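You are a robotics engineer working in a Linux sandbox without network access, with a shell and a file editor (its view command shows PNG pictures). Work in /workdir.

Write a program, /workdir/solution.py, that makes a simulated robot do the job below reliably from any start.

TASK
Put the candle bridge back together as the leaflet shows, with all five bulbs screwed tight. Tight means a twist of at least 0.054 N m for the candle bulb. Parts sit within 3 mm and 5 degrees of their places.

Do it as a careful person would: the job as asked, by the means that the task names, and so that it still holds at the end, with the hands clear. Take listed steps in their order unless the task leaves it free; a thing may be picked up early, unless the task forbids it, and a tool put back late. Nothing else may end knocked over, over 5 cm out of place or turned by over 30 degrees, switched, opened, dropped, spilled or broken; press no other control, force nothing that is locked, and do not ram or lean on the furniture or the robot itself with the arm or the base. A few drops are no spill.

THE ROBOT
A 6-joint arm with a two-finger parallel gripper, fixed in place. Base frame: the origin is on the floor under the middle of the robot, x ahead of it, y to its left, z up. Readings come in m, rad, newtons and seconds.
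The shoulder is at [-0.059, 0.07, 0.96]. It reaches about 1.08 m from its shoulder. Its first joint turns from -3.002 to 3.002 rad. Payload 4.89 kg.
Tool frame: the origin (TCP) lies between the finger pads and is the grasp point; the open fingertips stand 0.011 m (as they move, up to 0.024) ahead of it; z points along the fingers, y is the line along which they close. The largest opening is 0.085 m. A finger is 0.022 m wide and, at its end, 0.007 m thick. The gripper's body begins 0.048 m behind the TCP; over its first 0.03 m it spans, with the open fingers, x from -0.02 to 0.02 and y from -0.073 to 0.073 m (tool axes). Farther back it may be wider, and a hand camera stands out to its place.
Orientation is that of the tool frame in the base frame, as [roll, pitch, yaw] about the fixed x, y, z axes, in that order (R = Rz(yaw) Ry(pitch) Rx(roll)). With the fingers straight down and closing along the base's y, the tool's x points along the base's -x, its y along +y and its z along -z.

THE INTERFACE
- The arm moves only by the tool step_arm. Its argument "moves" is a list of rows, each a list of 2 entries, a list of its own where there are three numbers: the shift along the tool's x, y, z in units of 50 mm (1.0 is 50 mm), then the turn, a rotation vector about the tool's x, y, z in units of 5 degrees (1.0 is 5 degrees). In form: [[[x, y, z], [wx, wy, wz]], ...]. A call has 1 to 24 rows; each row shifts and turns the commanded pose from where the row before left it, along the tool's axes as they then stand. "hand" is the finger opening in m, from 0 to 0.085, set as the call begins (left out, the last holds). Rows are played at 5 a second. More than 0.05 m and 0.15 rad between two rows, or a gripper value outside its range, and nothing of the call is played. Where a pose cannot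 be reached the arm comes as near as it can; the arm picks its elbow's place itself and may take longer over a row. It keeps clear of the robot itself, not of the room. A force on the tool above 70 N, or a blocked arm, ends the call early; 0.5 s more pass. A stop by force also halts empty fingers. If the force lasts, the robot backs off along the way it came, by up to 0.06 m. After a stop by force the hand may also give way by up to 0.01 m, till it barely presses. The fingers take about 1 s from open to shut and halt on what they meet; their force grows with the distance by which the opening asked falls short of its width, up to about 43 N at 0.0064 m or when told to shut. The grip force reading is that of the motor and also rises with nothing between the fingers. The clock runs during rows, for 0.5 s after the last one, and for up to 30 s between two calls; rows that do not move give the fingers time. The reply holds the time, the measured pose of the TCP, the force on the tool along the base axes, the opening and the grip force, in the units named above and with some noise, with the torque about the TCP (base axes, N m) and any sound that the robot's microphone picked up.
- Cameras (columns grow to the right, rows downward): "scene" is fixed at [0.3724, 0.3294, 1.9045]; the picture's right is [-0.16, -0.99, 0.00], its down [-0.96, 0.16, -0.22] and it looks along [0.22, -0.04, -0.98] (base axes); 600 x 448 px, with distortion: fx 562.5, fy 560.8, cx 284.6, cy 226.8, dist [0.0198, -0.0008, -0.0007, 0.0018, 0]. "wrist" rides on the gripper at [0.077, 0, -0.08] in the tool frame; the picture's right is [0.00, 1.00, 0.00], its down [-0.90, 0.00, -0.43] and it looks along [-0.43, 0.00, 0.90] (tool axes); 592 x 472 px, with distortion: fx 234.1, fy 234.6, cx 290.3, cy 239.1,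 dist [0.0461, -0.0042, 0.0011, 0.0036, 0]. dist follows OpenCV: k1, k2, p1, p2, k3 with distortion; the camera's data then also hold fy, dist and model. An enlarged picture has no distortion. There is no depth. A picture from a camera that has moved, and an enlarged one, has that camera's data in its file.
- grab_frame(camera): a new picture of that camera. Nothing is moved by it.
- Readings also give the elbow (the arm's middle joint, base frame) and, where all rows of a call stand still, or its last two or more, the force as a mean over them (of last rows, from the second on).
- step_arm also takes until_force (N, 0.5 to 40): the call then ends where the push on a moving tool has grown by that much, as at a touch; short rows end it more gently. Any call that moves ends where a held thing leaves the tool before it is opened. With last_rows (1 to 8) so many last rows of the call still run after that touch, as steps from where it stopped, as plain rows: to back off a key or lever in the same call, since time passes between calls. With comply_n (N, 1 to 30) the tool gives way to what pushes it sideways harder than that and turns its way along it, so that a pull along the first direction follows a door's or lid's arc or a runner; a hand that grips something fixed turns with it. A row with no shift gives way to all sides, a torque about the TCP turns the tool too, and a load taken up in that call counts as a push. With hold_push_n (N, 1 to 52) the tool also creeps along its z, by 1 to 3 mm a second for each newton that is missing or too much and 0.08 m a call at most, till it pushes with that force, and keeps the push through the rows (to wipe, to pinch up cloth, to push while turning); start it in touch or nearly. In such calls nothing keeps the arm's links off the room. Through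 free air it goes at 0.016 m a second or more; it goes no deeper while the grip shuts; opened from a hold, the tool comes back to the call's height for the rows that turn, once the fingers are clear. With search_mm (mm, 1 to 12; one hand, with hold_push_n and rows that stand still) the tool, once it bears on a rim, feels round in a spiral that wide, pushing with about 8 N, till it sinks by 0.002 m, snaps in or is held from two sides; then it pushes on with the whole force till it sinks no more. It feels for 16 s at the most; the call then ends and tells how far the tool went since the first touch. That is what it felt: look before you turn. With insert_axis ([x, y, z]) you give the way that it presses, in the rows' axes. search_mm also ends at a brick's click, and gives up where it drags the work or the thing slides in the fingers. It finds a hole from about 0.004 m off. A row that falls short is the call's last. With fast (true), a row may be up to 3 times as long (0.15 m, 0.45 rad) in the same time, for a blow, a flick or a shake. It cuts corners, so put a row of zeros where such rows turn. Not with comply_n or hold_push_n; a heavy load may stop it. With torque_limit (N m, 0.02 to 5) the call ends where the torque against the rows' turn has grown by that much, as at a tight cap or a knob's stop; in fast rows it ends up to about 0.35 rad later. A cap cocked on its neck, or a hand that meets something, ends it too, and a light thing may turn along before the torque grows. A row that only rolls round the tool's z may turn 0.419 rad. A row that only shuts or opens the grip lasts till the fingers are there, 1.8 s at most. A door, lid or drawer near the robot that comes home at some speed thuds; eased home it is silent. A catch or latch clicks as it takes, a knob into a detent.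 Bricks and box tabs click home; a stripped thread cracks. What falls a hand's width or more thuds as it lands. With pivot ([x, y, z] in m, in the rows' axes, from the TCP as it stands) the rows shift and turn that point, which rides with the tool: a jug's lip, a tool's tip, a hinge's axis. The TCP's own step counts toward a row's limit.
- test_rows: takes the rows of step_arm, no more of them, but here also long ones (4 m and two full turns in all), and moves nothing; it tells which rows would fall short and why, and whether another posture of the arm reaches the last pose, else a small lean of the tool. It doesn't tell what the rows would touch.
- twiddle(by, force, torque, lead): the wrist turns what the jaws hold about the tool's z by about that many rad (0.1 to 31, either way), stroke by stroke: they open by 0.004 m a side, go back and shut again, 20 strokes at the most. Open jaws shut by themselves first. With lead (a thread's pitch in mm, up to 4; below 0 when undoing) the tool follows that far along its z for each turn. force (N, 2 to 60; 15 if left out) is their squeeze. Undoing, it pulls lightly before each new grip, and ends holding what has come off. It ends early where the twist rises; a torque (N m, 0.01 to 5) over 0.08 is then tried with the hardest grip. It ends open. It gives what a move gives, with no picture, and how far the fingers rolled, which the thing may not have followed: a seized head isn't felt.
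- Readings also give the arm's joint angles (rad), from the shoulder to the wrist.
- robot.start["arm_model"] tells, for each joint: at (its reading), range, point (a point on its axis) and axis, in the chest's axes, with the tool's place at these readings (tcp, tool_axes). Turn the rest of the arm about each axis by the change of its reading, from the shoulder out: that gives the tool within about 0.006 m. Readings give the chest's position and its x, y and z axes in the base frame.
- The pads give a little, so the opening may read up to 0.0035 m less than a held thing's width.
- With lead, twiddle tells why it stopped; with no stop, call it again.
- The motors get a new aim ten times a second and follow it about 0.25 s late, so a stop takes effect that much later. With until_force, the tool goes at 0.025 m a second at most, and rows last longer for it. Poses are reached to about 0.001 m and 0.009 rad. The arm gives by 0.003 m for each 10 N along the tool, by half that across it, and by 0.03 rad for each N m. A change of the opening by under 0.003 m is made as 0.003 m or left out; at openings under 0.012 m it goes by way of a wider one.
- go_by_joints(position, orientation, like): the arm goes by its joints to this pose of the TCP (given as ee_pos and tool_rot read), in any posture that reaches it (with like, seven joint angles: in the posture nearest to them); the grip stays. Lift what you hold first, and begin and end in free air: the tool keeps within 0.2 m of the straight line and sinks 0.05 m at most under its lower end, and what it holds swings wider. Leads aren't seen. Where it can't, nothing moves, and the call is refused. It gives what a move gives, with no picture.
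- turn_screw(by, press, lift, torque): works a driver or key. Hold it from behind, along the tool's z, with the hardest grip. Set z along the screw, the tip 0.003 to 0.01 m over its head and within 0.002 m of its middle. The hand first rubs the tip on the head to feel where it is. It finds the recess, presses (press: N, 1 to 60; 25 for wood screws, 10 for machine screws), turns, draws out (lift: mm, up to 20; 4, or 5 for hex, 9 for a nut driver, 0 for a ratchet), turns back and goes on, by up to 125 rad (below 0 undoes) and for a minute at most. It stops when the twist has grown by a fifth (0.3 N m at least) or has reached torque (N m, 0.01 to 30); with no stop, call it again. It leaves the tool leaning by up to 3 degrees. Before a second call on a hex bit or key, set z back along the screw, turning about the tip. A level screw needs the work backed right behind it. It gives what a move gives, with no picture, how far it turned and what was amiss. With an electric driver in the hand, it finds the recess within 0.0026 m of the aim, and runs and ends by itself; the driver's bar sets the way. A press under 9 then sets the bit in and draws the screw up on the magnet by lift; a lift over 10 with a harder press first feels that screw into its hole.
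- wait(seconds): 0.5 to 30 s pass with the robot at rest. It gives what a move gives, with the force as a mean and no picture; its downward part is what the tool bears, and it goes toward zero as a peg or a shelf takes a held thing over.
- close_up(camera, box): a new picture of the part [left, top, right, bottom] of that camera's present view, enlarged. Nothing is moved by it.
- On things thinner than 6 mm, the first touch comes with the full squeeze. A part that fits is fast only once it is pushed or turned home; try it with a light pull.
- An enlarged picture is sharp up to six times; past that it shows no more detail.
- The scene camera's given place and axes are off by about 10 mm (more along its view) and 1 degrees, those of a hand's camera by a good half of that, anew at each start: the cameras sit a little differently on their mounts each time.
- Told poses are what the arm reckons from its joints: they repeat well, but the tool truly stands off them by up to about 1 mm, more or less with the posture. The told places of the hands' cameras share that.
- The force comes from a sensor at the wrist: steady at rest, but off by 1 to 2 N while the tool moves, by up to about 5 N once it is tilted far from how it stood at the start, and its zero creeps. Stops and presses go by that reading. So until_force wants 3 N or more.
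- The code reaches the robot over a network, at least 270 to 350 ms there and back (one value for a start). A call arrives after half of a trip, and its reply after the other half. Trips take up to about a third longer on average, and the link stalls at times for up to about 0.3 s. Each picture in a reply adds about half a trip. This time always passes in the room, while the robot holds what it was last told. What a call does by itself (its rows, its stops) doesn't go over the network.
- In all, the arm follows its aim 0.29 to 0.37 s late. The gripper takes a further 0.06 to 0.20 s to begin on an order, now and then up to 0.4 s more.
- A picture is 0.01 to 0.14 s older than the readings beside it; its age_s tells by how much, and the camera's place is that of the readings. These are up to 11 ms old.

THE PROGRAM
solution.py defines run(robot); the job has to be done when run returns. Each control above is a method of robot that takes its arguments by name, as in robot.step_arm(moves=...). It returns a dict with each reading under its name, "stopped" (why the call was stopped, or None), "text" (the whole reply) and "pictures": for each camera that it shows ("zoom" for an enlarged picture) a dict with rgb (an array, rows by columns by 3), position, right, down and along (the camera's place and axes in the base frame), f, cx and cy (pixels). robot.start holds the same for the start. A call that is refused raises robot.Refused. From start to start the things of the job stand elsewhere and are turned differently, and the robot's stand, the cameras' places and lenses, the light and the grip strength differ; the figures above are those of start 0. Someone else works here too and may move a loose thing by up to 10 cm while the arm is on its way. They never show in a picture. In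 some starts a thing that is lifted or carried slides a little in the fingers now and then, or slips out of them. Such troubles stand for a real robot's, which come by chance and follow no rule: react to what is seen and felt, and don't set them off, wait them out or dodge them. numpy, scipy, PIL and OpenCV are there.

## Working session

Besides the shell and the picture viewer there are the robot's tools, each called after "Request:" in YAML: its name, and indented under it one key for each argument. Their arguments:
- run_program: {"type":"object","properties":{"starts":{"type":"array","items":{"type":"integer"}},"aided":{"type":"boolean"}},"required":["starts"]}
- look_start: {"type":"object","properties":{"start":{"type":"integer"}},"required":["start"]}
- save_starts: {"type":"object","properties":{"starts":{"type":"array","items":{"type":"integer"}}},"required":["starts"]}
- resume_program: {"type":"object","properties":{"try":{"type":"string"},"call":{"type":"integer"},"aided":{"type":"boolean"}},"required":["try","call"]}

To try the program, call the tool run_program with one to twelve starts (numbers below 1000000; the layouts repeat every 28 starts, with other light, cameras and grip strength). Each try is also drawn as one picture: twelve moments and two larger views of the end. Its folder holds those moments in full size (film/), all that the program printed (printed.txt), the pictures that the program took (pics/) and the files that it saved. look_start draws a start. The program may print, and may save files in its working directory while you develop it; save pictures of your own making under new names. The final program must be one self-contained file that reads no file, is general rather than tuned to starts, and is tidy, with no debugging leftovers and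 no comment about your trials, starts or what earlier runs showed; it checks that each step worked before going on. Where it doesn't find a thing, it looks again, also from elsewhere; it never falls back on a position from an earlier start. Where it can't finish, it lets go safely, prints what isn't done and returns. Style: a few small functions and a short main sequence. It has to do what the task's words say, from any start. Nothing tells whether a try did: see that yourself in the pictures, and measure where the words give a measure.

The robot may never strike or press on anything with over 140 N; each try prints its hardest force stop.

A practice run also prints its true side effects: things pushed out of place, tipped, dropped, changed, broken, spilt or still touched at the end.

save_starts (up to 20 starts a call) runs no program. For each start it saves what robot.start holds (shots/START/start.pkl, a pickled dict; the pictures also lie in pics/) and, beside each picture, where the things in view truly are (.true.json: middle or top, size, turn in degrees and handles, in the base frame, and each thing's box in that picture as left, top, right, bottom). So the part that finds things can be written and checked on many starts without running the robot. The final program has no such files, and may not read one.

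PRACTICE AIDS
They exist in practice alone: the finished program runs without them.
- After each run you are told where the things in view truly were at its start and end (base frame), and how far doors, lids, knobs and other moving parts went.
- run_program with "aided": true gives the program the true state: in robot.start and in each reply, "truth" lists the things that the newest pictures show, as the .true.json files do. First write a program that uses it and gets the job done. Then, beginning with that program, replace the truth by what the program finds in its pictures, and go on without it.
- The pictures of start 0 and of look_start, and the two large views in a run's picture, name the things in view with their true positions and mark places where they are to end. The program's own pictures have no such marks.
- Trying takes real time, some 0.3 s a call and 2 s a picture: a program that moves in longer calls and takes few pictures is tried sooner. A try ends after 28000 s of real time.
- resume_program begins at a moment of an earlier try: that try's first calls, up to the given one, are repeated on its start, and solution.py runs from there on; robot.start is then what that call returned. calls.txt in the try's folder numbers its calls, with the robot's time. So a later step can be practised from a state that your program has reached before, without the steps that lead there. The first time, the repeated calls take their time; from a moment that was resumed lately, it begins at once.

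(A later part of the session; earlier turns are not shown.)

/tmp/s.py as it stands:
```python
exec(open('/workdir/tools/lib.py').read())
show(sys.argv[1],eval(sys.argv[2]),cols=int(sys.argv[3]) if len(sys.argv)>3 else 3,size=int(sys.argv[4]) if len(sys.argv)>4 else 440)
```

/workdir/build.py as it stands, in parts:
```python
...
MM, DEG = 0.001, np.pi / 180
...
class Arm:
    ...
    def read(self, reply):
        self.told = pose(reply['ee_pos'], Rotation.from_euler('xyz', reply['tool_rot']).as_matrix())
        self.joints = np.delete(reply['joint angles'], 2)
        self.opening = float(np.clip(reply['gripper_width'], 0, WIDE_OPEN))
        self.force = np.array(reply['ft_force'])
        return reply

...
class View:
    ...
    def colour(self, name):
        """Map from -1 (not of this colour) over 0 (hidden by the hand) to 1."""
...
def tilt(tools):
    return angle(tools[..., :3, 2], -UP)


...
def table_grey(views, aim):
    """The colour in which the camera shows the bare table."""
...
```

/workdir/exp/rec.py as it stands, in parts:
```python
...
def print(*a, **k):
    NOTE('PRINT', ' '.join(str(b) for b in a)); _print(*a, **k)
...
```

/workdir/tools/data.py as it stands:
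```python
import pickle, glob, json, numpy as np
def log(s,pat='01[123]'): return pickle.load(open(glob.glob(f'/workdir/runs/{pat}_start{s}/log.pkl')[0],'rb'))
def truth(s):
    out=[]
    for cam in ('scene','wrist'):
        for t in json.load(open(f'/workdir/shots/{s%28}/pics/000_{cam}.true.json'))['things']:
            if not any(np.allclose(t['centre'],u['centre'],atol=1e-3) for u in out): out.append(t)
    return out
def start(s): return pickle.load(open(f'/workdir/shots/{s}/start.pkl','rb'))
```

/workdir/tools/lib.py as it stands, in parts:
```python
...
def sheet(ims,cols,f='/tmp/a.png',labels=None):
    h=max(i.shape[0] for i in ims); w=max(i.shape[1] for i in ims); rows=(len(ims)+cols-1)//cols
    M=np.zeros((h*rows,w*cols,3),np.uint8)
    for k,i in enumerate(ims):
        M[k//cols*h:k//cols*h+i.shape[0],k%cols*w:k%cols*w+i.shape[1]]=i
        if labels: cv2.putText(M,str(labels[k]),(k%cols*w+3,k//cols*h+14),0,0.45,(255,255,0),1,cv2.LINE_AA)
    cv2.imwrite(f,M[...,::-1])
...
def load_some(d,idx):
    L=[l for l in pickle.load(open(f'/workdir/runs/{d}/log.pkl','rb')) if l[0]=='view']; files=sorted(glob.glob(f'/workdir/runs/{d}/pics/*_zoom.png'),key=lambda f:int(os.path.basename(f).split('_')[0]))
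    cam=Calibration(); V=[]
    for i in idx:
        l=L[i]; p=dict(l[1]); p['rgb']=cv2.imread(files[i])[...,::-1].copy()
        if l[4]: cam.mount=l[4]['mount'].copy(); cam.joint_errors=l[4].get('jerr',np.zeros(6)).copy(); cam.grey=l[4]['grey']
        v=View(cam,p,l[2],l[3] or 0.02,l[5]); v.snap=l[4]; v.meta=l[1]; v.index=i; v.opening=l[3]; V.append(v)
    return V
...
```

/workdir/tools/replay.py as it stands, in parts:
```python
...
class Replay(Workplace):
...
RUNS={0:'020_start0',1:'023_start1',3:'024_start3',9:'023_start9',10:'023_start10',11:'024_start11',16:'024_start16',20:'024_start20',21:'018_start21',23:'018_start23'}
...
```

Request:
run_program:
  starts: [47,223,298,289,292,206,224,260,267,218,277,227]

```text
start 47: the program ran to its end; ended at 1727 s after 476 calls; force stops 0; side effects: none; picture: runs/049_start47/film.png
truly, at the start (base frame, m): candle bridge middle [0.649, 0.185, 0.821], turned -88.0 degrees; drip ring middle [0.774, 0.318, 0.746], turned -115.0 degrees; candle sleeve middle [0.435, 0.552, 0.77], turned -25.0 degrees; drip ring middle [0.508, 0.271, 0.746], turned 128.0 degrees; candle sleeve middle [0.423, 0.295, 0.77], turned -98.0 degrees; drip ring middle [0.496, 0.353, 0.746], turned -153.0 degrees; candle sleeve middle [0.769, 0.488, 0.77], turned 118.0 degrees; drip ring middle [0.766, 0.134, 0.746], turned 47.0 degrees; candle sleeve middle [0.565, 0.587, 0.77], turned -71.0 degrees; drip ring middle [0.855, 0.52, 0.746], turned 175.0 degrees; candle sleeve middle [0.731, 0.562, 0.77], turned 35.0 degrees; fir tree middle [0.452, 0.006, 0.777], turned 3.0 degrees; toadstool middle [0.493, 0.181, 0.768], turned 27.0 degrees; fir tree middle [0.534, 0.114, 0.777], turned -17.0 degrees; candle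 bulb middle [0.553, -0.026, 0.748], turned -175.0 degrees; candle bulb middle [0.769, -0.202, 0.748], turned -165.0 degrees
truly, at the end (base frame, m): candle bridge middle [0.649, 0.185, 0.821], turned -88.0 degrees; drip ring middle [0.682, 0.117, 0.818], turned -91.0 degrees; candle sleeve middle [0.676, 0.256, 0.846], turned -26.0 degrees; drip ring middle [0.672, 0.326, 0.791], turned 169.0 degrees; candle sleeve middle [0.673, 0.327, 0.819], turned -97.0 degrees; drip ring middle [0.679, 0.186, 0.845], turned -159.0 degrees; candle sleeve middle [0.685, 0.047, 0.819], turned 123.0 degrees; drip ring middle [0.676, 0.256, 0.818], turned 26.0 degrees; candle sleeve middle [0.678, 0.187, 0.873], turned -73.0 degrees; drip ring middle [0.685, 0.047, 0.791], turned -93.0 degrees; candle sleeve middle [0.682, 0.116, 0.846], turned 36.0 degrees; fir tree middle [0.622, 0.079, 0.785], turned 171.0 degrees; toadstool middle [0.617, 0.183, 0.776], turned 105.0 degrees; fir tree middle [0.612, 0.289, 0.785], turned 70.0 degrees; candle bulb middle [0.682, 0.117, 0.891], turned -55.0 degrees; candle bulb middle [0.676, 0.256, 0.891], turned 46.0 degrees
candle bulb at +0 mm: stopped in row 14: the held thing left the tool; the commanded pose is now the measured one
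candle bulb at +0 mm: the candle bulb has slipped out of the fingers
the candle bridge is together and its bulbs are tight
real 2193 cpu 77 calls 476

start 223: the program ran to its end; ended at 1752 s after 467 calls; force stops 0; side effects: none; picture: runs/049_start223/film.png
truly, at the start (base frame, m): candle bridge middle [0.655, 0.28, 0.821], turned -90.0 degrees; drip ring middle [0.583, 0.722, 0.746], turned -59.0 degrees; candle sleeve middle [0.502, 0.277, 0.77], turned -30.0 degrees; drip ring middle [0.526, 0.344, 0.746], turned 79.0 degrees; candle sleeve middle [0.77, 0.63, 0.77], turned -44.0 degrees; drip ring middle [0.763, 0.412, 0.746], turned -66.0 degrees; candle sleeve middle [0.791, 0.346, 0.77], turned 9.0 degrees; drip ring middle [0.575, 0.527, 0.758], turned -106.0 degrees; candle sleeve middle [0.448, 0.597, 0.77], turned 41.0 degrees; drip ring middle [0.819, 0.512, 0.746], turned 35.0 degrees; candle sleeve middle [0.527, 0.471, 0.77], turned -74.0 degrees; fir tree middle [0.711, -0.101, 0.755], turned 165.0 degrees; toadstool middle [0.522, 0.196, 0.768], turned 93.0 degrees; fir tree middle [0.792, 0.153, 0.777], turned -159.0 degrees; candle bulb middle [0.547, 0.257, 0.748], turned 110.0 degrees; candle bulb middle [0.75, 0.301, 0.748], turned 132.0 degrees
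truly, at the end (base frame, m): candle bridge middle [0.656, 0.278, 0.821], turned -90.0 degrees; drip ring middle [0.686, 0.138, 0.791], turned -146.0 degrees; candle sleeve middle [0.685, 0.418, 0.819], turned -35.0 degrees; drip ring middle [0.685, 0.278, 0.845], turned 77.0 degrees; candle sleeve middle [0.685, 0.209, 0.846], turned -42.0 degrees; drip ring middle [0.685, 0.349, 0.818], turned -113.0 degrees; candle sleeve middle [0.686, 0.139, 0.819], turned 35.0 degrees; drip ring middle [0.686, 0.209, 0.818], turned 169.0 degrees; candle sleeve middle [0.685, 0.279, 0.873], turned 40.0 degrees; drip ring middle [0.685, 0.418, 0.791], turned -54.0 degrees; candle sleeve middle [0.685, 0.349, 0.846], turned -78.0 degrees; fir tree middle [0.624, 0.173, 0.785], turned -137.0 degrees; toadstool middle [0.624, 0.278, 0.776], turned 149.0 degrees; fir tree middle [0.623, 0.383, 0.785], turned -22.0 degrees; candle bulb middle [0.686, 0.138, 0.864], turned -67.0 degrees; candle bulb middle [0.685, 0.348, 0.891], turned 79.0 degrees
drip ring at -140 mm: the fingers did not get hold of the drip ring
the candle bridge is together and its bulbs are tight
real 2363 cpu 75 calls 467

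start 298: the program ran to its end; ended at 1532 s after 409 calls; force stops 0; side effects: none; picture: runs/049_start298/film.png
truly, at the start (base frame, m): candle bridge middle [0.658, 0.276, 0.821], turned -91.0 degrees; drip ring middle [0.742, 0.492, 0.755], turned 155.0 degrees; candle sleeve middle [0.781, 0.556, 0.77], turned -31.0 degrees; drip ring middle [0.531, 0.3, 0.746], turned -173.0 degrees; candle sleeve middle [0.607, 0.708, 0.77], turned -90.0 degrees; drip ring middle [0.547, 0.379, 0.746], turned 87.0 degrees; candle sleeve middle [0.623, 0.514, 0.782], turned -10.0 degrees; drip ring middle [0.749, 0.731, 0.746], turned 149.0 degrees; candle sleeve middle [0.576, 0.557, 0.782], turned 163.0 degrees; drip ring middle [0.743, 0.622, 0.758], turned -152.0 degrees; candle sleeve middle [0.438, 0.5, 0.77], turned -63.0 degrees; fir tree middle [0.498, -0.117, 0.764], turned 173.0 degrees; toadstool middle [0.451, 0.111, 0.768], turned 125.0 degrees; fir tree middle [0.878, -0.035, 0.777], turned -166.0 degrees; candle bulb middle [0.46, 0.293, 0.748], turned 149.0 degrees; candle bulb middle [0.558, 0.11, 0.748], turned 63.0 degrees
truly, at the end (base frame, m): candle bridge middle [0.658, 0.277, 0.821], turned -91.0 degrees; drip ring middle [0.688, 0.276, 0.845], turned 122.0 degrees; candle sleeve middle [0.689, 0.346, 0.846], turned -37.0 degrees; drip ring middle [0.689, 0.346, 0.818], turned -175.0 degrees; candle sleeve middle [0.687, 0.206, 0.846], turned -87.0 degrees; drip ring middle [0.686, 0.137, 0.791], turned 88.0 degrees; candle sleeve middle [0.691, 0.416, 0.819], turned -5.0 degrees; drip ring middle [0.69, 0.416, 0.791], turned 27.0 degrees; candle sleeve middle [0.688, 0.276, 0.873], turned 162.0 degrees;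 drip ring middle [0.687, 0.206, 0.818], turned -131.0 degrees; candle sleeve middle [0.686, 0.136, 0.819], turned -67.0 degrees; fir tree middle [0.625, 0.172, 0.785], turned -140.0 degrees; toadstool middle [0.626, 0.277, 0.776], turned 9.0 degrees; fir tree middle [0.628, 0.382, 0.785], turned -34.0 degrees; candle bulb middle [0.686, 0.136, 0.864], turned -61.0 degrees; candle bulb middle [0.687, 0.206, 0.891], turned -158.0 degrees
the candle bridge is together and its bulbs are tight
real 2125 cpu 70 calls 409

start 289: the program ran to its end; ended at 1826 s after 497 calls; force stops 0; side effects: none; picture: runs/049_start289/film.png
truly, at the start (base frame, m): candle bridge middle [0.605, 0.28, 0.821], turned -90.0 degrees; drip ring middle [0.388, 0.523, 0.746], turned 93.0 degrees; candle sleeve middle [0.571, 0.697, 0.77], turned 32.0 degrees; drip ring middle [0.77, 0.606, 0.746], turned -170.0 degrees; candle sleeve middle [0.583, 0.599, 0.782], turned 126.0 degrees; drip ring middle [0.707, 0.329, 0.746], turned 145.0 degrees; candle sleeve middle [0.729, 0.472, 0.77], turned -57.0 degrees; drip ring middle [0.635, 0.584, 0.758], turned 115.0 degrees; candle sleeve middle [0.382, 0.451, 0.77], turned -26.0 degrees; drip ring middle [0.467, 0.281, 0.746], turned -72.0 degrees; candle sleeve middle [0.504, 0.458, 0.749], turned 4.0 degrees; fir tree middle [0.783, 0.042, 0.755], turned -91.0 degrees; toadstool middle [0.483, 0.172, 0.768], turned -103.0 degrees; fir tree middle [0.637, -0.117, 0.764], turned 40.0 degrees; candle bulb middle [0.702, 0.18, 0.748], turned -129.0 degrees; candle bulb middle [0.488, 0.239, 0.748], turned -94.0 degrees
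truly, at the end (base frame, m): candle bridge middle [0.604, 0.278, 0.821], turned -89.0 degrees; drip ring middle [0.633, 0.348, 0.818], turned 169.0 degrees; candle sleeve middle [0.635, 0.138, 0.819], turned 0.0 degrees; drip ring middle [0.633, 0.278, 0.845], turned 173.0 degrees; candle sleeve middle [0.634, 0.208, 0.846], turned 128.0 degrees; drip ring middle [0.633, 0.418, 0.791], turned 80.0 degrees; candle sleeve middle [0.633, 0.418, 0.819], turned -53.0 degrees; drip ring middle [0.634, 0.208, 0.818], turned 174.0 degrees; candle sleeve middle [0.633, 0.348, 0.846], turned -23.0 degrees; drip ring middle [0.635, 0.138, 0.791], turned -150.0 degrees; candle sleeve middle [0.633, 0.278, 0.873], turned 16.0 degrees; fir tree middle [0.573, 0.172, 0.785], turned -112.0 degrees; toadstool middle [0.572, 0.278, 0.776], turned 131.0 degrees; fir tree middle [0.571, 0.382, 0.785], turned 115.0 degrees; candle bulb middle [0.634, 0.208, 0.891], turned -110.0 degrees; candle bulb middle [0.632, 0.418, 0.864], turned 94.0 degrees
drip ring at -140 mm: the fingers did not get hold of the drip ring
drip ring at +140 mm: the fingers did not get hold of the drip ring
drip ring at +70 mm: the drip ring is not where it was
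drip ring at +0 mm: no drip ring is in view
the candle bridge is together and its bulbs are tight
real 2516 cpu 80 calls 497

start 292: the program ran to its end; ended at 1668 s after 433 calls; force stops 0; side effects: none; picture: runs/049_start292/film.png
truly, at the start (base frame, m): candle bridge middle [0.661, 0.184, 0.821], turned -106.0 degrees; drip ring middle [0.785, 0.556, 0.753], turned -18.0 degrees; candle sleeve middle [0.658, 0.531, 0.782], turned 168.0 degrees; drip ring middle [0.688, 0.461, 0.758], turned 87.0 degrees; candle sleeve middle [0.858, 0.303, 0.77], turned 158.0 degrees; drip ring middle [0.829, 0.359, 0.746], turned -126.0 degrees; candle sleeve middle [0.817, 0.492, 0.782], turned 84.0 degrees; drip ring middle [0.57, 0.607, 0.746], turned -81.0 degrees; candle sleeve middle [0.517, 0.42, 0.77], turned -103.0 degrees; drip ring middle [0.82, 0.223, 0.746], turned 71.0 degrees; candle sleeve middle [0.898, 0.539, 0.77], turned 55.0 degrees; fir tree middle [0.827, 0.141, 0.777], turned -15.0 degrees; toadstool middle [0.524, -0.151, 0.768], turned 59.0 degrees; fir tree middle [0.902, -0.066, 0.777], turned -96.0 degrees; candle bulb middle [0.824, -0.008, 0.748], turned -92.0 degrees; candle bulb middle [0.743, -0.022, 0.748], turned 166.0 degrees
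truly, at the end (base frame, m): candle bridge middle [0.661, 0.184, 0.821], turned -105.0 degrees; drip ring middle [0.69, 0.176, 0.845], turned -35.0 degrees; candle sleeve middle [0.672, 0.109, 0.846], turned 163.0 degrees; drip ring middle [0.672, 0.108, 0.818], turned 176.0 degrees; candle sleeve middle [0.691, 0.176, 0.873], turned 165.0 degrees; drip ring middle [0.709, 0.244, 0.818], turned -126.0 degrees; candle sleeve middle [0.709, 0.244, 0.846], turned 85.0 degrees; drip ring middle [0.653, 0.042, 0.791], turned -95.0 degrees; candle sleeve middle [0.727, 0.311, 0.819], turned -108.0 degrees; drip ring middle [0.727, 0.311, 0.791], turned 90.0 degrees; candle sleeve middle [0.653, 0.041, 0.819], turned 57.0 degrees; fir tree middle [0.658, 0.294, 0.785], turned 95.0 degrees; toadstool middle [0.63, 0.193, 0.776], turned 139.0 degrees; fir tree middle [0.603, 0.091, 0.785], turned -153.0 degrees; candle bulb middle [0.709, 0.244, 0.891], turned 134.0 degrees; candle bulb middle [0.69, 0.176, 0.918], turned 163.0 degrees
the candle bridge is together and its bulbs are tight
real 2231 cpu 71 calls 433

start 206: the program ran to its end; ended at 1836 s after 517 calls; force stops 0; side effects: none; picture: runs/049_start206/film.png
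truly, at the start (base frame, m): candle bridge middle [0.608, 0.179, 0.821], turned -169.0 degrees; drip ring middle [0.547, 0.45, 0.746], turned 36.0 degrees; candle sleeve middle [0.631, 0.381, 0.77], turned 160.0 degrees; drip ring middle [0.856, 0.692, 0.746], turned -44.0 degrees; candle sleeve middle [0.778, 0.371, 0.77], turned 148.0 degrees; drip ring middle [0.882, 0.572, 0.746], turned 93.0 degrees; candle sleeve middle [0.57, 0.666, 0.77], turned -148.0 degrees; drip ring middle [0.491, 0.696, 0.746], turned 148.0 degrees; candle sleeve middle [0.617, 0.639, 0.782], turned 41.0 degrees; drip ring middle [0.809, 0.618, 0.746], turned -117.0 degrees; candle sleeve middle [0.792, 0.315, 0.77], turned -30.0 degrees; fir tree middle [0.515, -0.045, 0.787], turned -90.0 degrees; toadstool middle [0.436, -0.071, 0.768], turned 78.0 degrees; fir tree middle [0.824, -0.006, 0.777], turned 12.0 degrees; candle bulb middle [0.494, -0.099, 0.748], turned 165.0 degrees; candle bulb middle [0.415, -0.01, 0.748], turned -79.0 degrees
truly, at the end (base frame, m): candle bridge middle [0.601, 0.176, 0.821], turned -170.0 degrees; drip ring middle [0.675, 0.158, 0.818], turned 135.0 degrees; candle sleeve middle [0.744, 0.17, 0.819], turned 155.0 degrees; drip ring middle [0.607, 0.146, 0.845], turned -111.0 degrees; candle sleeve middle [0.469, 0.122, 0.819], turned 152.0 degrees; drip ring middle [0.469, 0.121, 0.791], turned 77.0 degrees; candle sleeve middle [0.606, 0.147, 0.873], turned -150.0 degrees; drip ring middle [0.538, 0.134, 0.818], turned 139.0 degrees; candle sleeve middle [0.537, 0.134, 0.846], turned 40.0 degrees; drip ring middle [0.744, 0.171, 0.791], turned 4.0 degrees; candle sleeve middle [0.675, 0.159, 0.846], turned -33.0 degrees; fir tree middle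 [0.492, 0.189, 0.785], turned 66.0 degrees; toadstool middle [0.595, 0.207, 0.776], turned 146.0 degrees; fir tree middle [0.699, 0.226, 0.785], turned -99.0 degrees; candle bulb middle [0.606, 0.146, 0.918], turned -142.0 degrees; candle bulb middle [0.469, 0.122, 0.864], turned 105.0 degrees
drip ring at -70 mm: the fingers did not get hold of the drip ring
drip ring at -70 mm: the fingers did not get hold of the drip ring
drip ring at +70 mm: the drip ring is not where it was
drip ring at +70 mm: stopped in row 8: the held thing left the tool; the commanded pose is now the measured one
drip ring at +70 mm: the drip ring has slipped out of the fingers
drip ring at +0 mm: the drip ring is not where it was
drip ring at +0 mm: no drip ring is in view
candle bulb at +70 mm: the fingers did not get hold of the candle bulb
the candle bridge is together and its bulbs are tight
real 2426 cpu 96 calls 517

start 224: the program ran to its end; ended at 1663 s after 455 calls; force stops 0; side effects: none; picture: runs/049_start224/film.png
truly, at the start (base frame, m): candle bridge middle [0.726, 0.238, 0.821], turned -85.0 degrees; drip ring middle [0.851, 0.568, 0.746], turned 28.0 degrees; candle sleeve middle [0.551, 0.391, 0.77], turned -150.0 degrees; drip ring middle [0.552, 0.653, 0.746], turned 87.0 degrees; candle sleeve middle [0.645, 0.502, 0.782], turned -72.0 degrees; drip ring middle [0.843, 0.456, 0.746], turned -101.0 degrees; candle sleeve middle [0.632, 0.648, 0.77], turned -111.0 degrees; drip ring middle [0.814, 0.668, 0.746], turned -153.0 degrees; candle sleeve middle [0.556, 0.448, 0.782], turned -62.0 degrees; drip ring middle [0.765, 0.485, 0.758], turned -90.0 degrees; candle sleeve middle [0.563, 0.325, 0.77], turned -100.0 degrees; fir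 tree middle [0.582, 0.229, 0.777], turned -32.0 degrees; toadstool middle [0.508, 0.161, 0.768], turned -94.0 degrees; fir tree middle [0.848, 0.117, 0.777], turned 10.0 degrees; candle bulb middle [0.641, -0.155, 0.748], turned -179.0 degrees; candle bulb middle [0.649, 0.134, 0.747], turned 100.0 degrees
truly, at the end (base frame, m): candle bridge middle [0.727, 0.238, 0.821], turned -85.0 degrees; drip ring middle [0.751, 0.31, 0.818], turned 77.0 degrees; candle sleeve middle [0.757, 0.241, 0.873], turned -147.0 degrees; drip ring middle [0.769, 0.101, 0.791], turned 111.0 degrees; candle sleeve middle [0.751, 0.311, 0.846], turned -76.0 degrees; drip ring middle [0.763, 0.171, 0.818], turned -104.0 degrees; candle sleeve middle [0.763, 0.171, 0.846], turned -112.0 degrees; drip ring middle [0.745, 0.38, 0.791], turned 95.0 degrees; candle sleeve middle [0.769, 0.102, 0.819], turned -57.0 degrees; drip ring middle [0.757, 0.241, 0.845], turned -94.0 degrees; candle sleeve middle [0.745, 0.38, 0.819], turned -95.0 degrees; fir tree middle [0.686, 0.34, 0.785], turned -118.0 degrees; toadstool middle [0.695, 0.235, 0.776], turned -174.0 degrees; fir tree middle [0.704, 0.131, 0.785], turned 127.0 degrees; candle bulb middle [0.763, 0.171, 0.891], turned -167.0 degrees; candle bulb middle [0.769, 0.101, 0.864], turned -49.0 degrees
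the candle bridge is together and its bulbs are tight
real 2369 cpu 77 calls 455

start 260: the program ran to its end; ended at 1603 s after 433 calls; force stops 0; side effects: none; picture: runs/049_start260/film.png
truly, at the start (base frame, m): candle bridge middle [0.595, 0.315, 0.821], turned -87.0 degrees; drip ring middle [0.772, 0.579, 0.746], turned -173.0 degrees; candle sleeve middle [0.49, 0.356, 0.77], turned 5.0 degrees; drip ring middle [0.427, 0.506, 0.746], turned -110.0 degrees; candle sleeve middle [0.731, 0.509, 0.77], turned -72.0 degrees; drip ring middle [0.708, 0.391, 0.746], turned -156.0 degrees; candle sleeve middle [0.483, 0.411, 0.77], turned 32.0 degrees; drip ring middle [0.648, 0.752, 0.746], turned 158.0 degrees; candle sleeve middle [0.716, 0.731, 0.77], turned 176.0 degrees; drip ring middle [0.674, 0.555, 0.758], turned -136.0 degrees; candle sleeve middle [0.564, 0.717, 0.77], turned 114.0 degrees; fir tree middle [0.426, 0.251, 0.777], turned 160.0 degrees; toadstool middle [0.49, 0.213, 0.768], turned 88.0 degrees; fir tree middle [0.732, 0.079, 0.777], turned 146.0 degrees; candle bulb middle [0.689, 0.25, 0.748], turned -62.0 degrees; candle bulb middle [0.374, 0.128, 0.748], turned 119.0 degrees
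truly, at the end (base frame, m): candle bridge middle [0.595, 0.315, 0.821], turned -87.0 degrees; drip ring middle [0.632, 0.177, 0.791], turned -149.0 degrees; candle sleeve middle [0.629, 0.247, 0.846], turned 3.0 degrees; drip ring middle [0.628, 0.247, 0.818], turned -141.0 degrees; candle sleeve middle [0.619, 0.456, 0.819], turned -87.0 degrees; drip ring middle [0.618, 0.456, 0.791], turned 153.0 degrees; candle sleeve middle [0.625, 0.316, 0.873], turned 29.0 degrees; drip ring middle [0.622, 0.386, 0.818], turned -168.0 degrees; candle sleeve middle [0.622, 0.387, 0.846], turned 175.0 degrees; drip ring middle [0.625, 0.316, 0.845], turned -139.0 degrees; candle sleeve middle [0.632, 0.176, 0.819], turned 113.0 degrees; fir tree middle [0.558, 0.418, 0.785], turned -75.0 degrees; toadstool middle [0.563, 0.313, 0.776], turned 125.0 degrees; fir tree middle [0.568, 0.208, 0.785], turned -75.0 degrees; candle bulb middle [0.629, 0.246, 0.891], turned 70.0 degrees; candle bulb middle [0.622, 0.386, 0.891], turned -163.0 degrees
the candle bridge is together and its bulbs are tight
real 2101 cpu 70 calls 433

start 267: the program ran to its end; ended at 1658 s after 448 calls; force stops 0; side effects: none; picture: runs/049_start267/film.png
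truly, at the start (base frame, m): candle bridge middle [0.655, 0.23, 0.821], turned -90.0 degrees; drip ring middle [0.463, 0.339, 0.746], turned 24.0 degrees; candle sleeve middle [0.485, 0.39, 0.77], turned 3.0 degrees; drip ring middle [0.494, 0.244, 0.746], turned -169.0 degrees; candle sleeve middle [0.439, 0.562, 0.77], turned -60.0 degrees; drip ring middle [0.76, 0.4, 0.746], turned 158.0 degrees; candle sleeve middle [0.652, 0.518, 0.782], turned 123.0 degrees; drip ring middle [0.825, 0.551, 0.746], turned 60.0 degrees; candle sleeve middle [0.745, 0.627, 0.749], turned -3.0 degrees; drip ring middle [0.634, 0.678, 0.746], turned -18.0 degrees; candle sleeve middle [0.56, 0.327, 0.77], turned -144.0 degrees; fir tree middle [0.488, 0.087, 0.777], turned -14.0 degrees; toadstool middle [0.505, -0.149, 0.768], turned -48.0 degrees; fir tree middle [0.765, 0.184, 0.777], turned -129.0 degrees; candle bulb middle [0.477, 0.037, 0.748], turned -18.0 degrees; candle bulb middle [0.428, -0.076, 0.748], turned 46.0 degrees
truly, at the end (base frame, m): candle bridge middle [0.655, 0.228, 0.821], turned -90.0 degrees; drip ring middle [0.685, 0.159, 0.818], turned 20.0 degrees; candle sleeve middle [0.686, 0.159, 0.846], turned 4.0 degrees; drip ring middle [0.685, 0.229, 0.845], turned -173.0 degrees; candle sleeve middle [0.686, 0.089, 0.819], turned -62.0 degrees; drip ring middle [0.684, 0.298, 0.818], turned 167.0 degrees; candle sleeve middle [0.685, 0.299, 0.846], turned 124.0 degrees; drip ring middle [0.686, 0.089, 0.791], turned 113.0 degrees; candle sleeve middle [0.685, 0.229, 0.873], turned 114.0 degrees; drip ring middle [0.685, 0.369, 0.791], turned -13.0 degrees; candle sleeve middle [0.684, 0.369, 0.819], turned -143.0 degrees; fir tree middle [0.624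, 0.123, 0.785], turned 109.0 degrees; toadstool middle [0.623, 0.228, 0.776], turned 57.0 degrees; fir tree middle [0.622, 0.333, 0.785], turned 85.0 degrees; candle bulb middle [0.685, 0.229, 0.918], turned -127.0 degrees; candle bulb middle [0.686, 0.089, 0.864], turned -150.0 degrees
drip ring at -140 mm: the fingers did not get hold of the drip ring
the candle bridge is together and its bulbs are tight
real 2205 cpu 72 calls 448

start 218: the program ran to its end; ended at 1656 s after 452 calls; force stops 0; side effects: none; picture: runs/049_start218/film.png
truly, at the start (base frame, m): candle bridge middle [0.655, 0.23, 0.821], turned -90.0 degrees; drip ring middle [0.53, 0.202, 0.746], turned 155.0 degrees; candle sleeve middle [0.632, 0.657, 0.77], turned -79.0 degrees; drip ring middle [0.785, 0.366, 0.746], turned 85.0 degrees; candle sleeve middle [0.616, 0.611, 0.77], turned 140.0 degrees; drip ring middle [0.819, 0.44, 0.746], turned -93.0 degrees; candle sleeve middle [0.443, 0.512, 0.77], turned 33.0 degrees; drip ring middle [0.649, 0.447, 0.758], turned -123.0 degrees; candle sleeve middle [0.517, 0.343, 0.77], turned 90.0 degrees; drip ring middle [0.5, 0.603, 0.754], turned 166.0 degrees; candle sleeve middle [0.459, 0.409, 0.77], turned 82.0 degrees; fir tree middle [0.45, 0.1, 0.777], turned 125.0 degrees; toadstool middle [0.766, 0.147, 0.768], turned -155.0 degrees; fir tree middle [0.507, 0.123, 0.777], turned 173.0 degrees; candle bulb middle [0.756, 0.056, 0.748], turned -149.0 degrees; candle bulb middle [0.455, 0.022, 0.748], turned 24.0 degrees
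truly, at the end (base frame, m): candle bridge middle [0.656, 0.231, 0.821], turned -90.0 degrees; drip ring middle [0.686, 0.37, 0.791], turned -145.0 degrees; candle sleeve middle [0.687, 0.231, 0.873], turned -81.0 degrees; drip ring middle [0.686, 0.091, 0.791], turned 99.0 degrees; candle sleeve middle [0.686, 0.16, 0.846], turned 147.0 degrees; drip ring middle [0.686, 0.3, 0.818], turned -81.0 degrees; candle sleeve middle [0.686, 0.301, 0.846], turned 35.0 degrees; drip ring middle [0.686, 0.16, 0.818], turned -93.0 degrees; candle sleeve middle [0.686, 0.37, 0.819], turned 88.0 degrees; drip ring middle [0.686, 0.23, 0.845], turned 166.0 degrees; candle sleeve middle [0.687, 0.091, 0.819], turned 85.0 degrees; fir tree middle [0.624, 0.126, 0.785], turned -101.0 degrees; toadstool middle [0.624, 0.231, 0.776], turned 108.0 degrees; fir tree middle [0.624, 0.336, 0.785], turned -96.0 degrees; candle bulb middle [0.686, 0.301, 0.891], turned 55.0 degrees; candle bulb middle [0.686, 0.371, 0.864], turned -172.0 degrees
candle bulb at -140 mm: the fingers did not get hold of the candle bulb
the candle bridge is together and its bulbs are tight
real 2174 cpu 74 calls 452

start 277: the program ran to its end; ended at 1624 s after 441 calls; force stops 0; side effects: none; picture: runs/049_start277/film.png
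truly, at the start (base frame, m): candle bridge middle [0.555, 0.28, 0.821], turned -90.0 degrees; drip ring middle [0.437, 0.238, 0.746], turned -41.0 degrees; candle sleeve middle [0.612, 0.628, 0.782], turned 174.0 degrees; drip ring middle [0.355, 0.276, 0.746], turned 43.0 degrees; candle sleeve middle [0.444, 0.395, 0.77], turned -25.0 degrees; drip ring middle [0.459, 0.749, 0.746], turned -144.0 degrees; candle sleeve middle [0.385, 0.577, 0.782], turned -78.0 degrees; drip ring middle [0.551, 0.691, 0.746], turned -173.0 degrees; candle sleeve middle [0.367, 0.482, 0.77], turned 27.0 degrees; drip ring middle [0.362, 0.408, 0.746], turned -33.0 degrees; candle sleeve middle [0.694, 0.6, 0.77], turned 149.0 degrees; fir tree middle [0.338, 0.036, 0.777], turned 21.0 degrees; toadstool middle [0.341, 0.126, 0.768], turned -21.0 degrees; fir tree middle [0.773, -0.02, 0.777], turned 132.0 degrees; candle bulb middle [0.664, 0.166, 0.748], turned -143.0 degrees; candle bulb middle [0.336, 0.196, 0.748], turned 117.0 degrees
truly, at the end (base frame, m): candle bridge middle [0.556, 0.279, 0.821], turned -90.0 degrees; drip ring middle [0.586, 0.418, 0.791], turned 16.0 degrees; candle sleeve middle [0.586, 0.209, 0.846], turned 169.0 degrees; drip ring middle [0.585, 0.349, 0.818], turned 111.0 degrees; candle sleeve middle [0.586, 0.419, 0.819], turned -25.0 degrees; drip ring middle [0.586, 0.209, 0.818], turned 163.0 degrees; candle sleeve middle [0.585, 0.278, 0.873], turned -77.0 degrees; drip ring middle [0.585, 0.278, 0.845], turned -177.0 degrees; candle sleeve middle [0.585, 0.139, 0.819], turned 27.0 degrees; drip ring middle [0.586, 0.139, 0.791], turned -70.0 degrees; candle sleeve middle [0.586, 0.349, 0.846], turned 149.0 degrees; fir tree middle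 [0.523, 0.174, 0.785], turned -168.0 degrees; toadstool middle [0.523, 0.279, 0.776], turned 114.0 degrees; fir tree middle [0.524, 0.384, 0.785], turned 79.0 degrees; candle bulb middle [0.586, 0.349, 0.891], turned 152.0 degrees; candle bulb middle [0.586, 0.419, 0.864], turned -170.0 degrees
the candle bridge is together and its bulbs are tight
real 2146 cpu 66 calls 441

start 227: the program ran to its end; ended at 1564 s after 411 calls; force stops 0; side effects: none; picture: runs/049_start227/film.png
truly, at the start (base frame, m): candle bridge middle [0.67, 0.206, 0.821], turned -88.0 degrees; drip ring middle [0.547, 0.17, 0.746], turned 114.0 degrees; candle sleeve middle [0.564, 0.292, 0.77], turned -124.0 degrees; drip ring middle [0.46, 0.591, 0.746], turned -142.0 degrees; candle sleeve middle [0.727, 0.626, 0.77], turned 47.0 degrees; drip ring middle [0.809, 0.364, 0.746], turned 129.0 degrees; candle sleeve middle [0.461, 0.531, 0.77], turned -120.0 degrees; drip ring middle [0.5, 0.307, 0.746], turned -6.0 degrees; candle sleeve middle [0.688, 0.641, 0.77], turned 36.0 degrees; drip ring middle [0.808, 0.165, 0.746], turned 81.0 degrees; candle sleeve middle [0.497, 0.48, 0.77], turned -28.0 degrees; fir tree middle [0.696, -0.169, 0.764], turned 63.0 degrees; toadstool middle [0.511, 0.073, 0.768], turned 63.0 degrees; fir tree middle [0.854, 0.084, 0.777], turned 46.0 degrees; candle bulb middle [0.651, -0.163, 0.748], turned -49.0 degrees; candle bulb middle [0.82, -0.146, 0.748], turned 72.0 degrees
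truly, at the end (base frame, m): candle bridge middle [0.67, 0.206, 0.821], turned -88.0 degrees; drip ring middle [0.695, 0.348, 0.791], turned 147.0 degrees; candle sleeve middle [0.705, 0.067, 0.819], turned -120.0 degrees; drip ring middle [0.7, 0.207, 0.845], turned -131.0 degrees; candle sleeve middle [0.702, 0.138, 0.846], turned 42.0 degrees; drip ring middle [0.698, 0.277, 0.818], turned 142.0 degrees; candle sleeve middle [0.697, 0.278, 0.846], turned -118.0 degrees; drip ring middle [0.702, 0.138, 0.818], turned -50.0 degrees; candle sleeve middle [0.7, 0.207, 0.873], turned 29.0 degrees; drip ring middle [0.705, 0.067, 0.791], turned 78.0 degrees; candle sleeve middle [0.695, 0.348, 0.819], turned -36.0 degrees; fir tree middle [0.641, 0.101, 0.785], turned 127.0 degrees; toadstool middle [0.638, 0.205, 0.776], turned -50.0 degrees; fir tree middle [0.634, 0.31, 0.785], turned 179.0 degrees; candle bulb middle [0.7, 0.207, 0.918], turned -148.0 degrees; candle bulb middle [0.702, 0.137, 0.891], turned -158.0 degrees
the candle bridge is together and its bulbs are tight
real 2167 cpu 62 calls 411
```

```bash
cd /workdir && cat /tmp/all.out; for s in 223 289 206 267 218; do echo == $s; grep -B4 -E " PRINT .*(get hold|left the tool)" runs/049_start$s/notes.txt | cut -c1-170 | grep -v PRINT; done
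```

```text
G 150
2 150 [6, 2, 1, 5, 4] truth 15 miss [('bulb', [0.497, -0.167, 0.748])] extra [('ring', [0.9, 0.05, 0.02])] []
4 150 [5, 2, 1, 4, 5] truth 15 miss [('sleeve', [0.553, 0.422, 0.782])] extra [] []
8 150 [5, 2, 1, 5, 4] truth 15 miss [] extra [] []
10 150 [5, 2, 1, 5, 5] truth 15 miss [('bulb', [0.494, -0.099, 0.748])] extra [('fir tree', [0.83, 0.42, 0.04])] []
11 150 [5, 2, 1, 3, 5] truth 15 miss [('sleeve', [0.599, 0.548, 0.782]), ('sleeve', [0.439, 0.515, 0.782])] extra [] []
12 150 [5, 2, 1, 4, 6] truth 15 miss [('sleeve', [0.658, 0.531, 0.782]), ('toadstool', [0.524, -0.151, 0.768])] extra [('toadstool', [0.88, 0.01, 0.01]), ('bulb', [0.69, 0.03, 0.01]), ('bulb', [0.75, 0.15, 0.01]), ('bulb', [0.69, 0.29, 0.01]), ('bulb', [0.85, 0.02, 0.03])] []
13 150 [5, 2, 1, 3, 5] truth 15 miss [('sleeve', [0.538, 0.526, 0.782]), ('sleeve', [0.706, 0.515, 0.782])] extra [] []
15 150 [5, 2, 1, 4, 5] truth 15 miss [('sleeve', [0.652, 0.518, 0.782])] extra [] []
18 150 [5, 2, 1, 3, 5] truth 15 miss [('sleeve', [0.623, 0.514, 0.782]), ('sleeve', [0.576, 0.557, 0.782])] extra [] []
21 150 [5, 2, 1, 5, 5] truth 15 miss [] extra [] ['hole -0.01 0.59']
26 150 [5, 2, 1, 5, 4] truth 15 miss [] extra [] []
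G None
10 None [5, 2, 1, 5, 5] truth 15 miss [] extra [('fir tree', [0.83, 0.42, 0.04])] []
21 None [5, 2, 1, 5, 5] truth 15 miss [] extra [] ['hole -0.00 0.66']
== 223
v16 c36 inspect <ring [527 343 745] t1> [<ring [527 343 745] t0>] []
v16 c36 plan cost 1.4 tilt 0/0 w 39.4+5.0
v17 c39 pre <ring [527 343 745] t0> 0.82 (0.11 -0.08 0.00)
v17 c41 grip None 0.75 0.00 39.40 (-0.20 0.20 0.60)
== 289
v16 c37 inspect <ring [770 607 746] t0> [<ring [770 606 746] t0>] []
v16 c37 plan cost 1.6 tilt 10/10 w 39.4+5.0
v17 c40 pre <ring [770 606 746] t0> 0.81 (-0.07 0.01 0.00)
v17 c42 grip None 0.16 0.00 39.40 (0.00 -0.60 1.20)
--
v25 c65 plan cost 1.4 tilt 0/0 w 39.4+5.0
v26 c68 pre <ring [635 584 758] t0> 0.83 (0.32 0.19 0.00)
v26 c70 grip None 0.49 38.80 39.40 (0.30 -0.60 0.60)
v26 c71 free stopped in row 7: the held thing left the tool (0.20 -0.50 -0.40)
== 206
v28 c71 plan cost 3.1 tilt 40/40 w 39.4+5.0
v29 c74 pre <ring [857 691 746] t0> 0.89 (0.05 0.29 0.00)
v29 c76 grip None 0.71 38.70 39.40 (-1.50 -0.10 1.00)
v29 c77 free stopped in row 7: the held thing left the tool (-0.70 -0.30 -0.30)
v31 c84 inspect <ring [492 695 746] t1> [<ring [493 696 746] t0>] []
v31 c84 plan cost 1.2 tilt 0/0 w 39.4+5.0
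v32 c86 pre <ring [492 696 746] t0> 0.67 (-0.23 0.44 0.00)
v32 c87 grip stopped in row 8: FORCE 10.81 51.50 39.40 (-0.30 0.00 1.10)
--
v43 c117 pre <ring [493 692 746] t0> 0.88 (0.04 0.01 0.00)
v43 c119 grip None 0.68 39.30 39.40 (-1.00 0.00 -0.20)
v43 c120 free False (-0.20 -0.10 -0.60)
v43 c122 TEXT heard: thud
--
v135 c372 inspect <bulb [768 -36 749] t88> [<tree [824  -8 777] t0> <bulb [768 -36 747] t89>] []
v135 c372 plan cost 0.7 tilt 1/90 w 50.0+5.0
v136 c374 pre <bulb [769 -36 747] t89> 0.99 (0.36 0.12 0.00)
v136 c376 grip None 0.35 0.00 50.00 (0.10 -1.10 2.00)
== 267
v16 c38 inspect <ring [494 244 745] t0> [<ring [495 244 746] t0>] []
v16 c38 plan cost 1.3 tilt 0/0 w 39.4+5.0
v17 c40 pre <ring [494 244 746] t0> 0.85 (-0.11 -0.26 0.00)
v17 c42 grip None 0.36 0.00 39.40 (-0.20 0.20 0.50)
== 218
v76 c209 inspect <bulb [451 239 748] t89> [<bulb [451 239 748] t90>] []
v76 c209 plan cost 2.6 tilt 40/50 w 15.2+5.0
v77 c212 pre <bulb [451 238 748] t90> 0.98 (0.28 -0.75 0.00)
v77 c214 grip None 0.83 0.00 15.20 (1.50 -1.60 -0.70)
```

```bash
cd /workdir && awk '$1=="v28",$1=="v56"' runs/049_start206/notes.txt | grep -vE " (sits|slid|bridge|hole) " | cut -c1-230; python3 /tmp/s.py 049_start206 "[30,31,32,41,42,43]" 3 440
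```

```text
v28 c71 inspect <ring [857 691 746] t0> [<ring [857 691 746] t0>] []
v28 c71 plan cost 3.1 tilt 40/40 w 39.4+5.0
v29 c74 pre <ring [857 691 746] t0> 0.89 (0.05 0.29 0.00)
v29 c76 grip None 0.71 38.70 39.40 (-1.50 -0.10 1.00)
v29 c77 free stopped in row 7: the held thing left the tool (-0.70 -0.30 -0.30)
v29 c80 PRINT drip ring at -70 mm: the fingers did not get hold of the drip ring
v31 c84 inspect <ring [492 695 746] t1> [<ring [493 696 746] t0>] []
v31 c84 plan cost 1.2 tilt 0/0 w 39.4+5.0
v32 c86 pre <ring [492 696 746] t0> 0.67 (-0.23 0.44 0.00)
v32 c87 grip stopped in row 8: FORCE 10.81 51.50 39.40 (-0.30 0.00 1.10)
v32 c89 PRINT drip ring at -70 mm: the fingers did not get hold of the drip ring
v34 c93 inspect <ring [548 449 746] t1> [<ring [548 450 746] t0>] []
v34 c93 plan cost 1.4 tilt 0/0 w 39.4+5.0
v35 c96 pre <ring [548 449 746] t0> 0.86 (0.36 -0.35 0.00)
v35 c98 grip None 0.37 38.70 39.40 (-0.30 0.00 0.30)
v35 c99 free False (0.00 -0.20 -0.40)
v36 c102 held <ring [683 161 903] t0> 0.90 (0.13 -0.47 -0.04) 0.03
v37 c104 insert None 64.10 64.00 (0.61 0.39) (-0.50 -0.60 0.70)
v40 c111 inspect <ring [857 691 746] t0> [] []
v40 c111 PRINT drip ring at +70 mm: the drip ring is not where it was
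v42 c115 inspect <ring [493 696 746] t0> [<ring [492 692 746] t0>] []
v42 c115 plan cost 1.6 tilt 10/10 w 39.4+5.0
v43 c117 pre <ring [493 692 746] t0> 0.88 (0.04 0.01 0.00)
v43 c119 grip None 0.68 39.30 39.40 (-1.00 0.00 -0.20)
v43 c120 free False (-0.20 -0.10 -0.60)
v43 c122 TEXT heard: thud
v43 c122 PRINT drip ring at +70 mm: stopped in row 8: the held thing left the tool
v43 c123 PRINT drip ring at +70 mm: the drip ring has slipped out of the fingers
v51 c139 survey False [<ring [598 484 753] t27> <ring [538 621 759] t1> <tree [824  -7 778] t1> <tree [515 -45 788] t0> <toadstool [436 -72 768] t1> <sleeve [792 314 770] t0> <sleeve [631 380 770] t0> <sleeve [779 370 770] t0> <sl
v56 c148 inspect <ring [598 484 753] t27> [<ring [598 484 753] t28>] []
```

View /tmp/a.png

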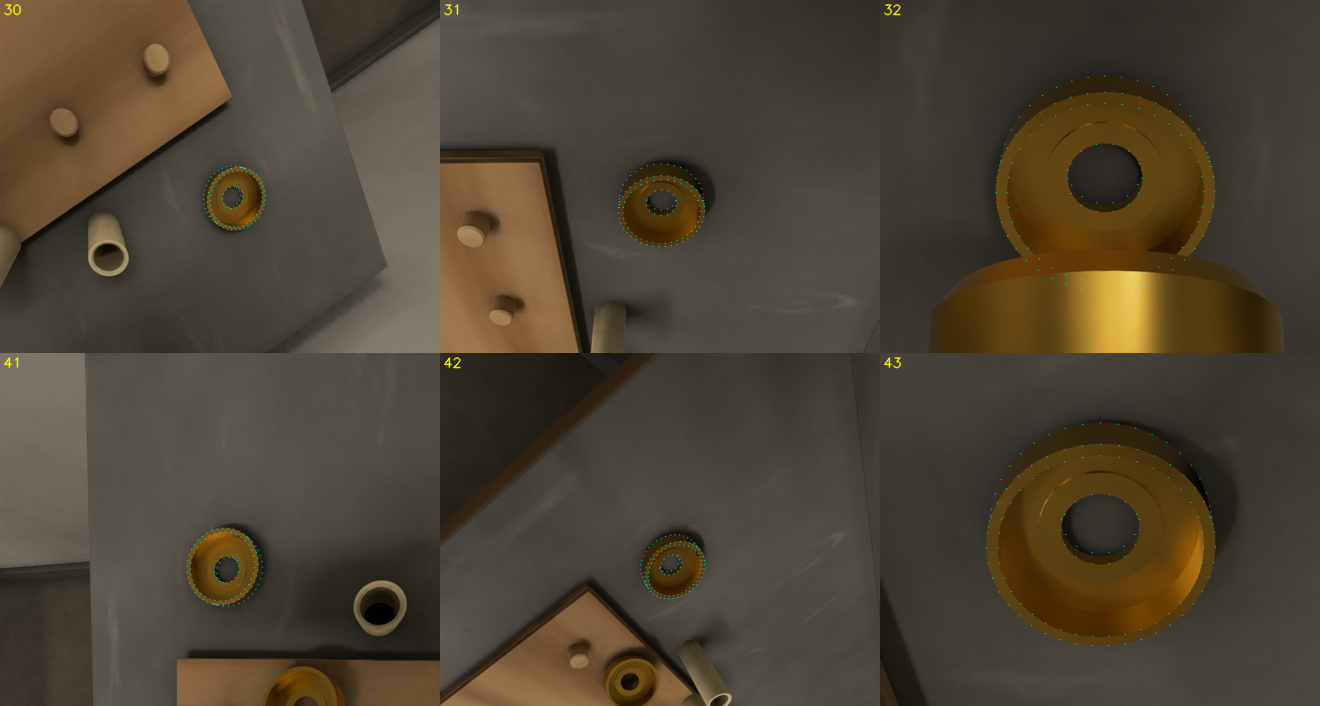

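```bash
cd /workdir && sed -n 74,92p runs/049_start206/calls.txt | cut -c1-260; cat > /tmp/q.py <<'E'
exec(open('/workdir/tools/lib.py').read())
for v in load_some('049_start206',range(28,37)): print(v.index,v.opening,v.told[:3,3],tilt(v.told)/DEG,v.focal)
E
python3 /tmp/q.py; ls runs/049_start206/film | head -20
```

```text
74 211.6 s close_up
75 216.6 s step_arm
76 218.7 s step_arm
77 221.0 s step_arm
78 223.1 s step_arm
79 225.4 s step_arm
80 230.1 s step_arm
81 234.1 s step_arm
82 234.4 s close_up
83 238.5 s step_arm
84 238.8 s close_up
85 243.9 s step_arm
86 244.2 s close_up
87 248.7 s step_arm
88 249.8 s step_arm
89 254.1 s step_arm
90 257.2 s step_arm
91 257.6 s close_up
92 261.1 s step_arm
28 0.085 [0.82  0.556 0.843] 43.69055431111542 529.3
29 0.0491 [0.851 0.687 0.845] 40.661527328789695 1336.7
30 0.085 [0.557 0.695 0.902] 19.337161617355278 489.4
31 0.085 [0.451 0.695 0.91 ] 26.776357443595067 688.6
32 0.052 [0.493 0.696 0.844] 0.5946873854261431 1403.4
33 0.085 [0.523 0.561 0.872] 30.221279058826124 642.0
34 0.085 [0.639 0.464 0.887] 33.015918740523574 622.6
35 0.0491 [0.548 0.45  0.844] 0.22295012379452062 1403.4
36 0.0387 [0.683 0.161 0.921] 0.196789886643434 1169.2
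00_0s.png
01_39s.png
02_108s.png
03_165s.png
04_249s.png
05_403s.png
06_556s.png
07_859s.png
08_1027s.png
09_1253s.png
10_1553s.png
11_1836s.png
```

```bash
cd /workdir && cat > /tmp/q.py <<'E'
exec(open('/workdir/tools/lib.py').read())
a=cv2.imread('/workdir/runs/049_start206/film/04_249s.png'); print(a.shape); cv2.imwrite('/tmp/a.png',a)
E
python3 /tmp/q.py; python3 /tmp/s.py 049_start206 "[29,33,34,35]" 4 330; cp /tmp/a.png /tmp/b.png; python3 /tmp/q.py
```

```text
(400, 640, 3)
(400, 640, 3)
```

View /tmp/a.png

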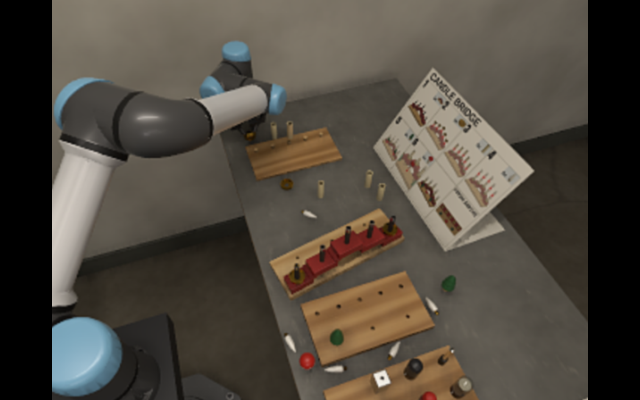

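View /tmp/b.png

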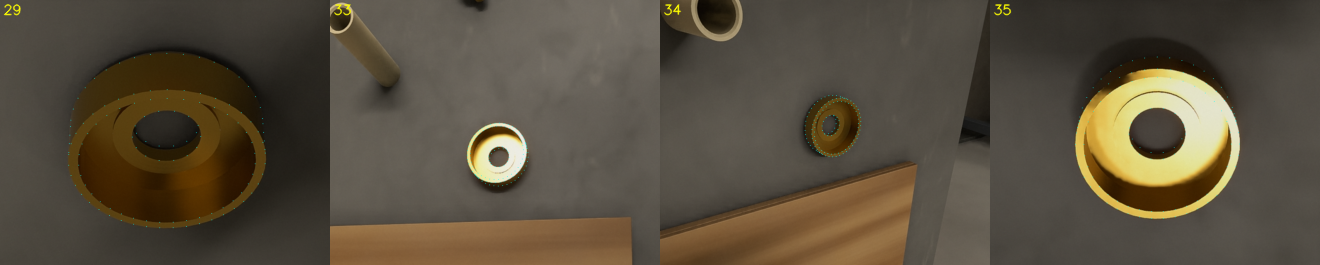

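```bash
cd /workdir && awk '$1=="v25",$1=="v60"' runs/049_start289/notes.txt | grep -vE " (sits|slid|bridge|hole|held|insert|plan) " | cut -c1-200 | head -40; grep -l "free stopped" runs/0[3-4]*/notes.txt
```

```text
v25 c65 inspect <ring [635 584 759] t1> [<ring [635 584 758] t0> <sleeve [583 599 782] t0>] []
v26 c68 pre <ring [635 584 758] t0> 0.83 (0.32 0.19 0.00)
v26 c70 grip None 0.49 38.80 39.40 (0.30 -0.60 0.60)
v26 c74 PRINT drip ring at +140 mm: the fingers did not get hold of the drip ring
v28 c78 inspect <ring [468 281 746] t0> [<ring [467 281 746] t0> <bulb [488 239 747] t90>] []
v29 c80 pre <ring [468 282 746] t0> 0.84 (0.37 0.05 0.00)
v29 c82 grip None 0.09 39.20 39.40 (0.00 -0.20 0.80)
v29 c83 free False (-0.20 -0.50 -0.80)
v34 c95 inspect <ring [388 523 746] t0> [<ring [388 523 746] t0>] []
v35 c98 pre <ring [388 523 746] t0> 0.86 (-0.07 -0.33 0.00)
v35 c100 grip None 0.50 38.80 39.40 (0.10 -0.20 0.80)
v35 c101 free False (0.40 0.30 -0.70)
v40 c114 inspect <ring [770 606 746] t0> [] []
v40 c114 PRINT drip ring at +70 mm: the drip ring is not where it was
v42 c118 inspect <ring [635 584 758] t0> [<ring [650 536 758] t0>] [<sleeve [583 599 782] t0>]
v43 c120 pre <ring [650 537 758] t0> 0.69 (-0.04 0.63 0.00)
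v43 c122 grip None 0.23 38.80 39.40 (-0.30 -0.40 3.00)
v43 c123 free False (-0.30 0.10 -0.50)
v46 c131 PRINT drip ring at +0 mm: no drip ring is in view
v54 c147 survey False [<ring [832 543 746] t0> <tree [784  42 754] t99> <tree [ 638 -118  764] t54> <toadstool [483 172 767] t1> <sleeve [504 458 748] t90> <sleeve [729 472 770] t0> <sleeve [571 697 7
v59 c156 inspect <ring [832 543 746] t0> [<ring [832 543 746] t0>] []
v60 c158 pre <ring [831 542 746] t0> 0.87 (-0.48 -0.23 0.00)
runs/049_start206/notes.txt
runs/049_start289/notes.txt
```

```bash
cd /workdir && cat > /tmp/i3.py <<'E'
exec(open('/workdir/tools/replay.py').read())
ims=[]
for k,g in (18,150),(11,150),(13,150):
    r=Replay(RUNS[k],g); V=r.V; V[0].calibration.grey=table_grey(V[:3],np.array([0.65,0.25,0.74])); print(V[0].calibration.grey)
    for v in V[9:11]:
        ims.append(cv2.resize(v.rgb,None,fx=.6,fy=.6,interpolation=cv2.INTER_AREA)); ims.append(cv2.resize(np.uint8(127*(1+v.colour('cream')))[...,None].repeat(3,2),None,fx=.6,fy=.6,interpolation=cv2.INTER_AREA))
sheet(ims,4)
E
python3 /tmp/i3.py
```

```text
[172.737 156.481 138.501]
[173.851 158.994 141.124]
[168.297 152.527 130.613]
```

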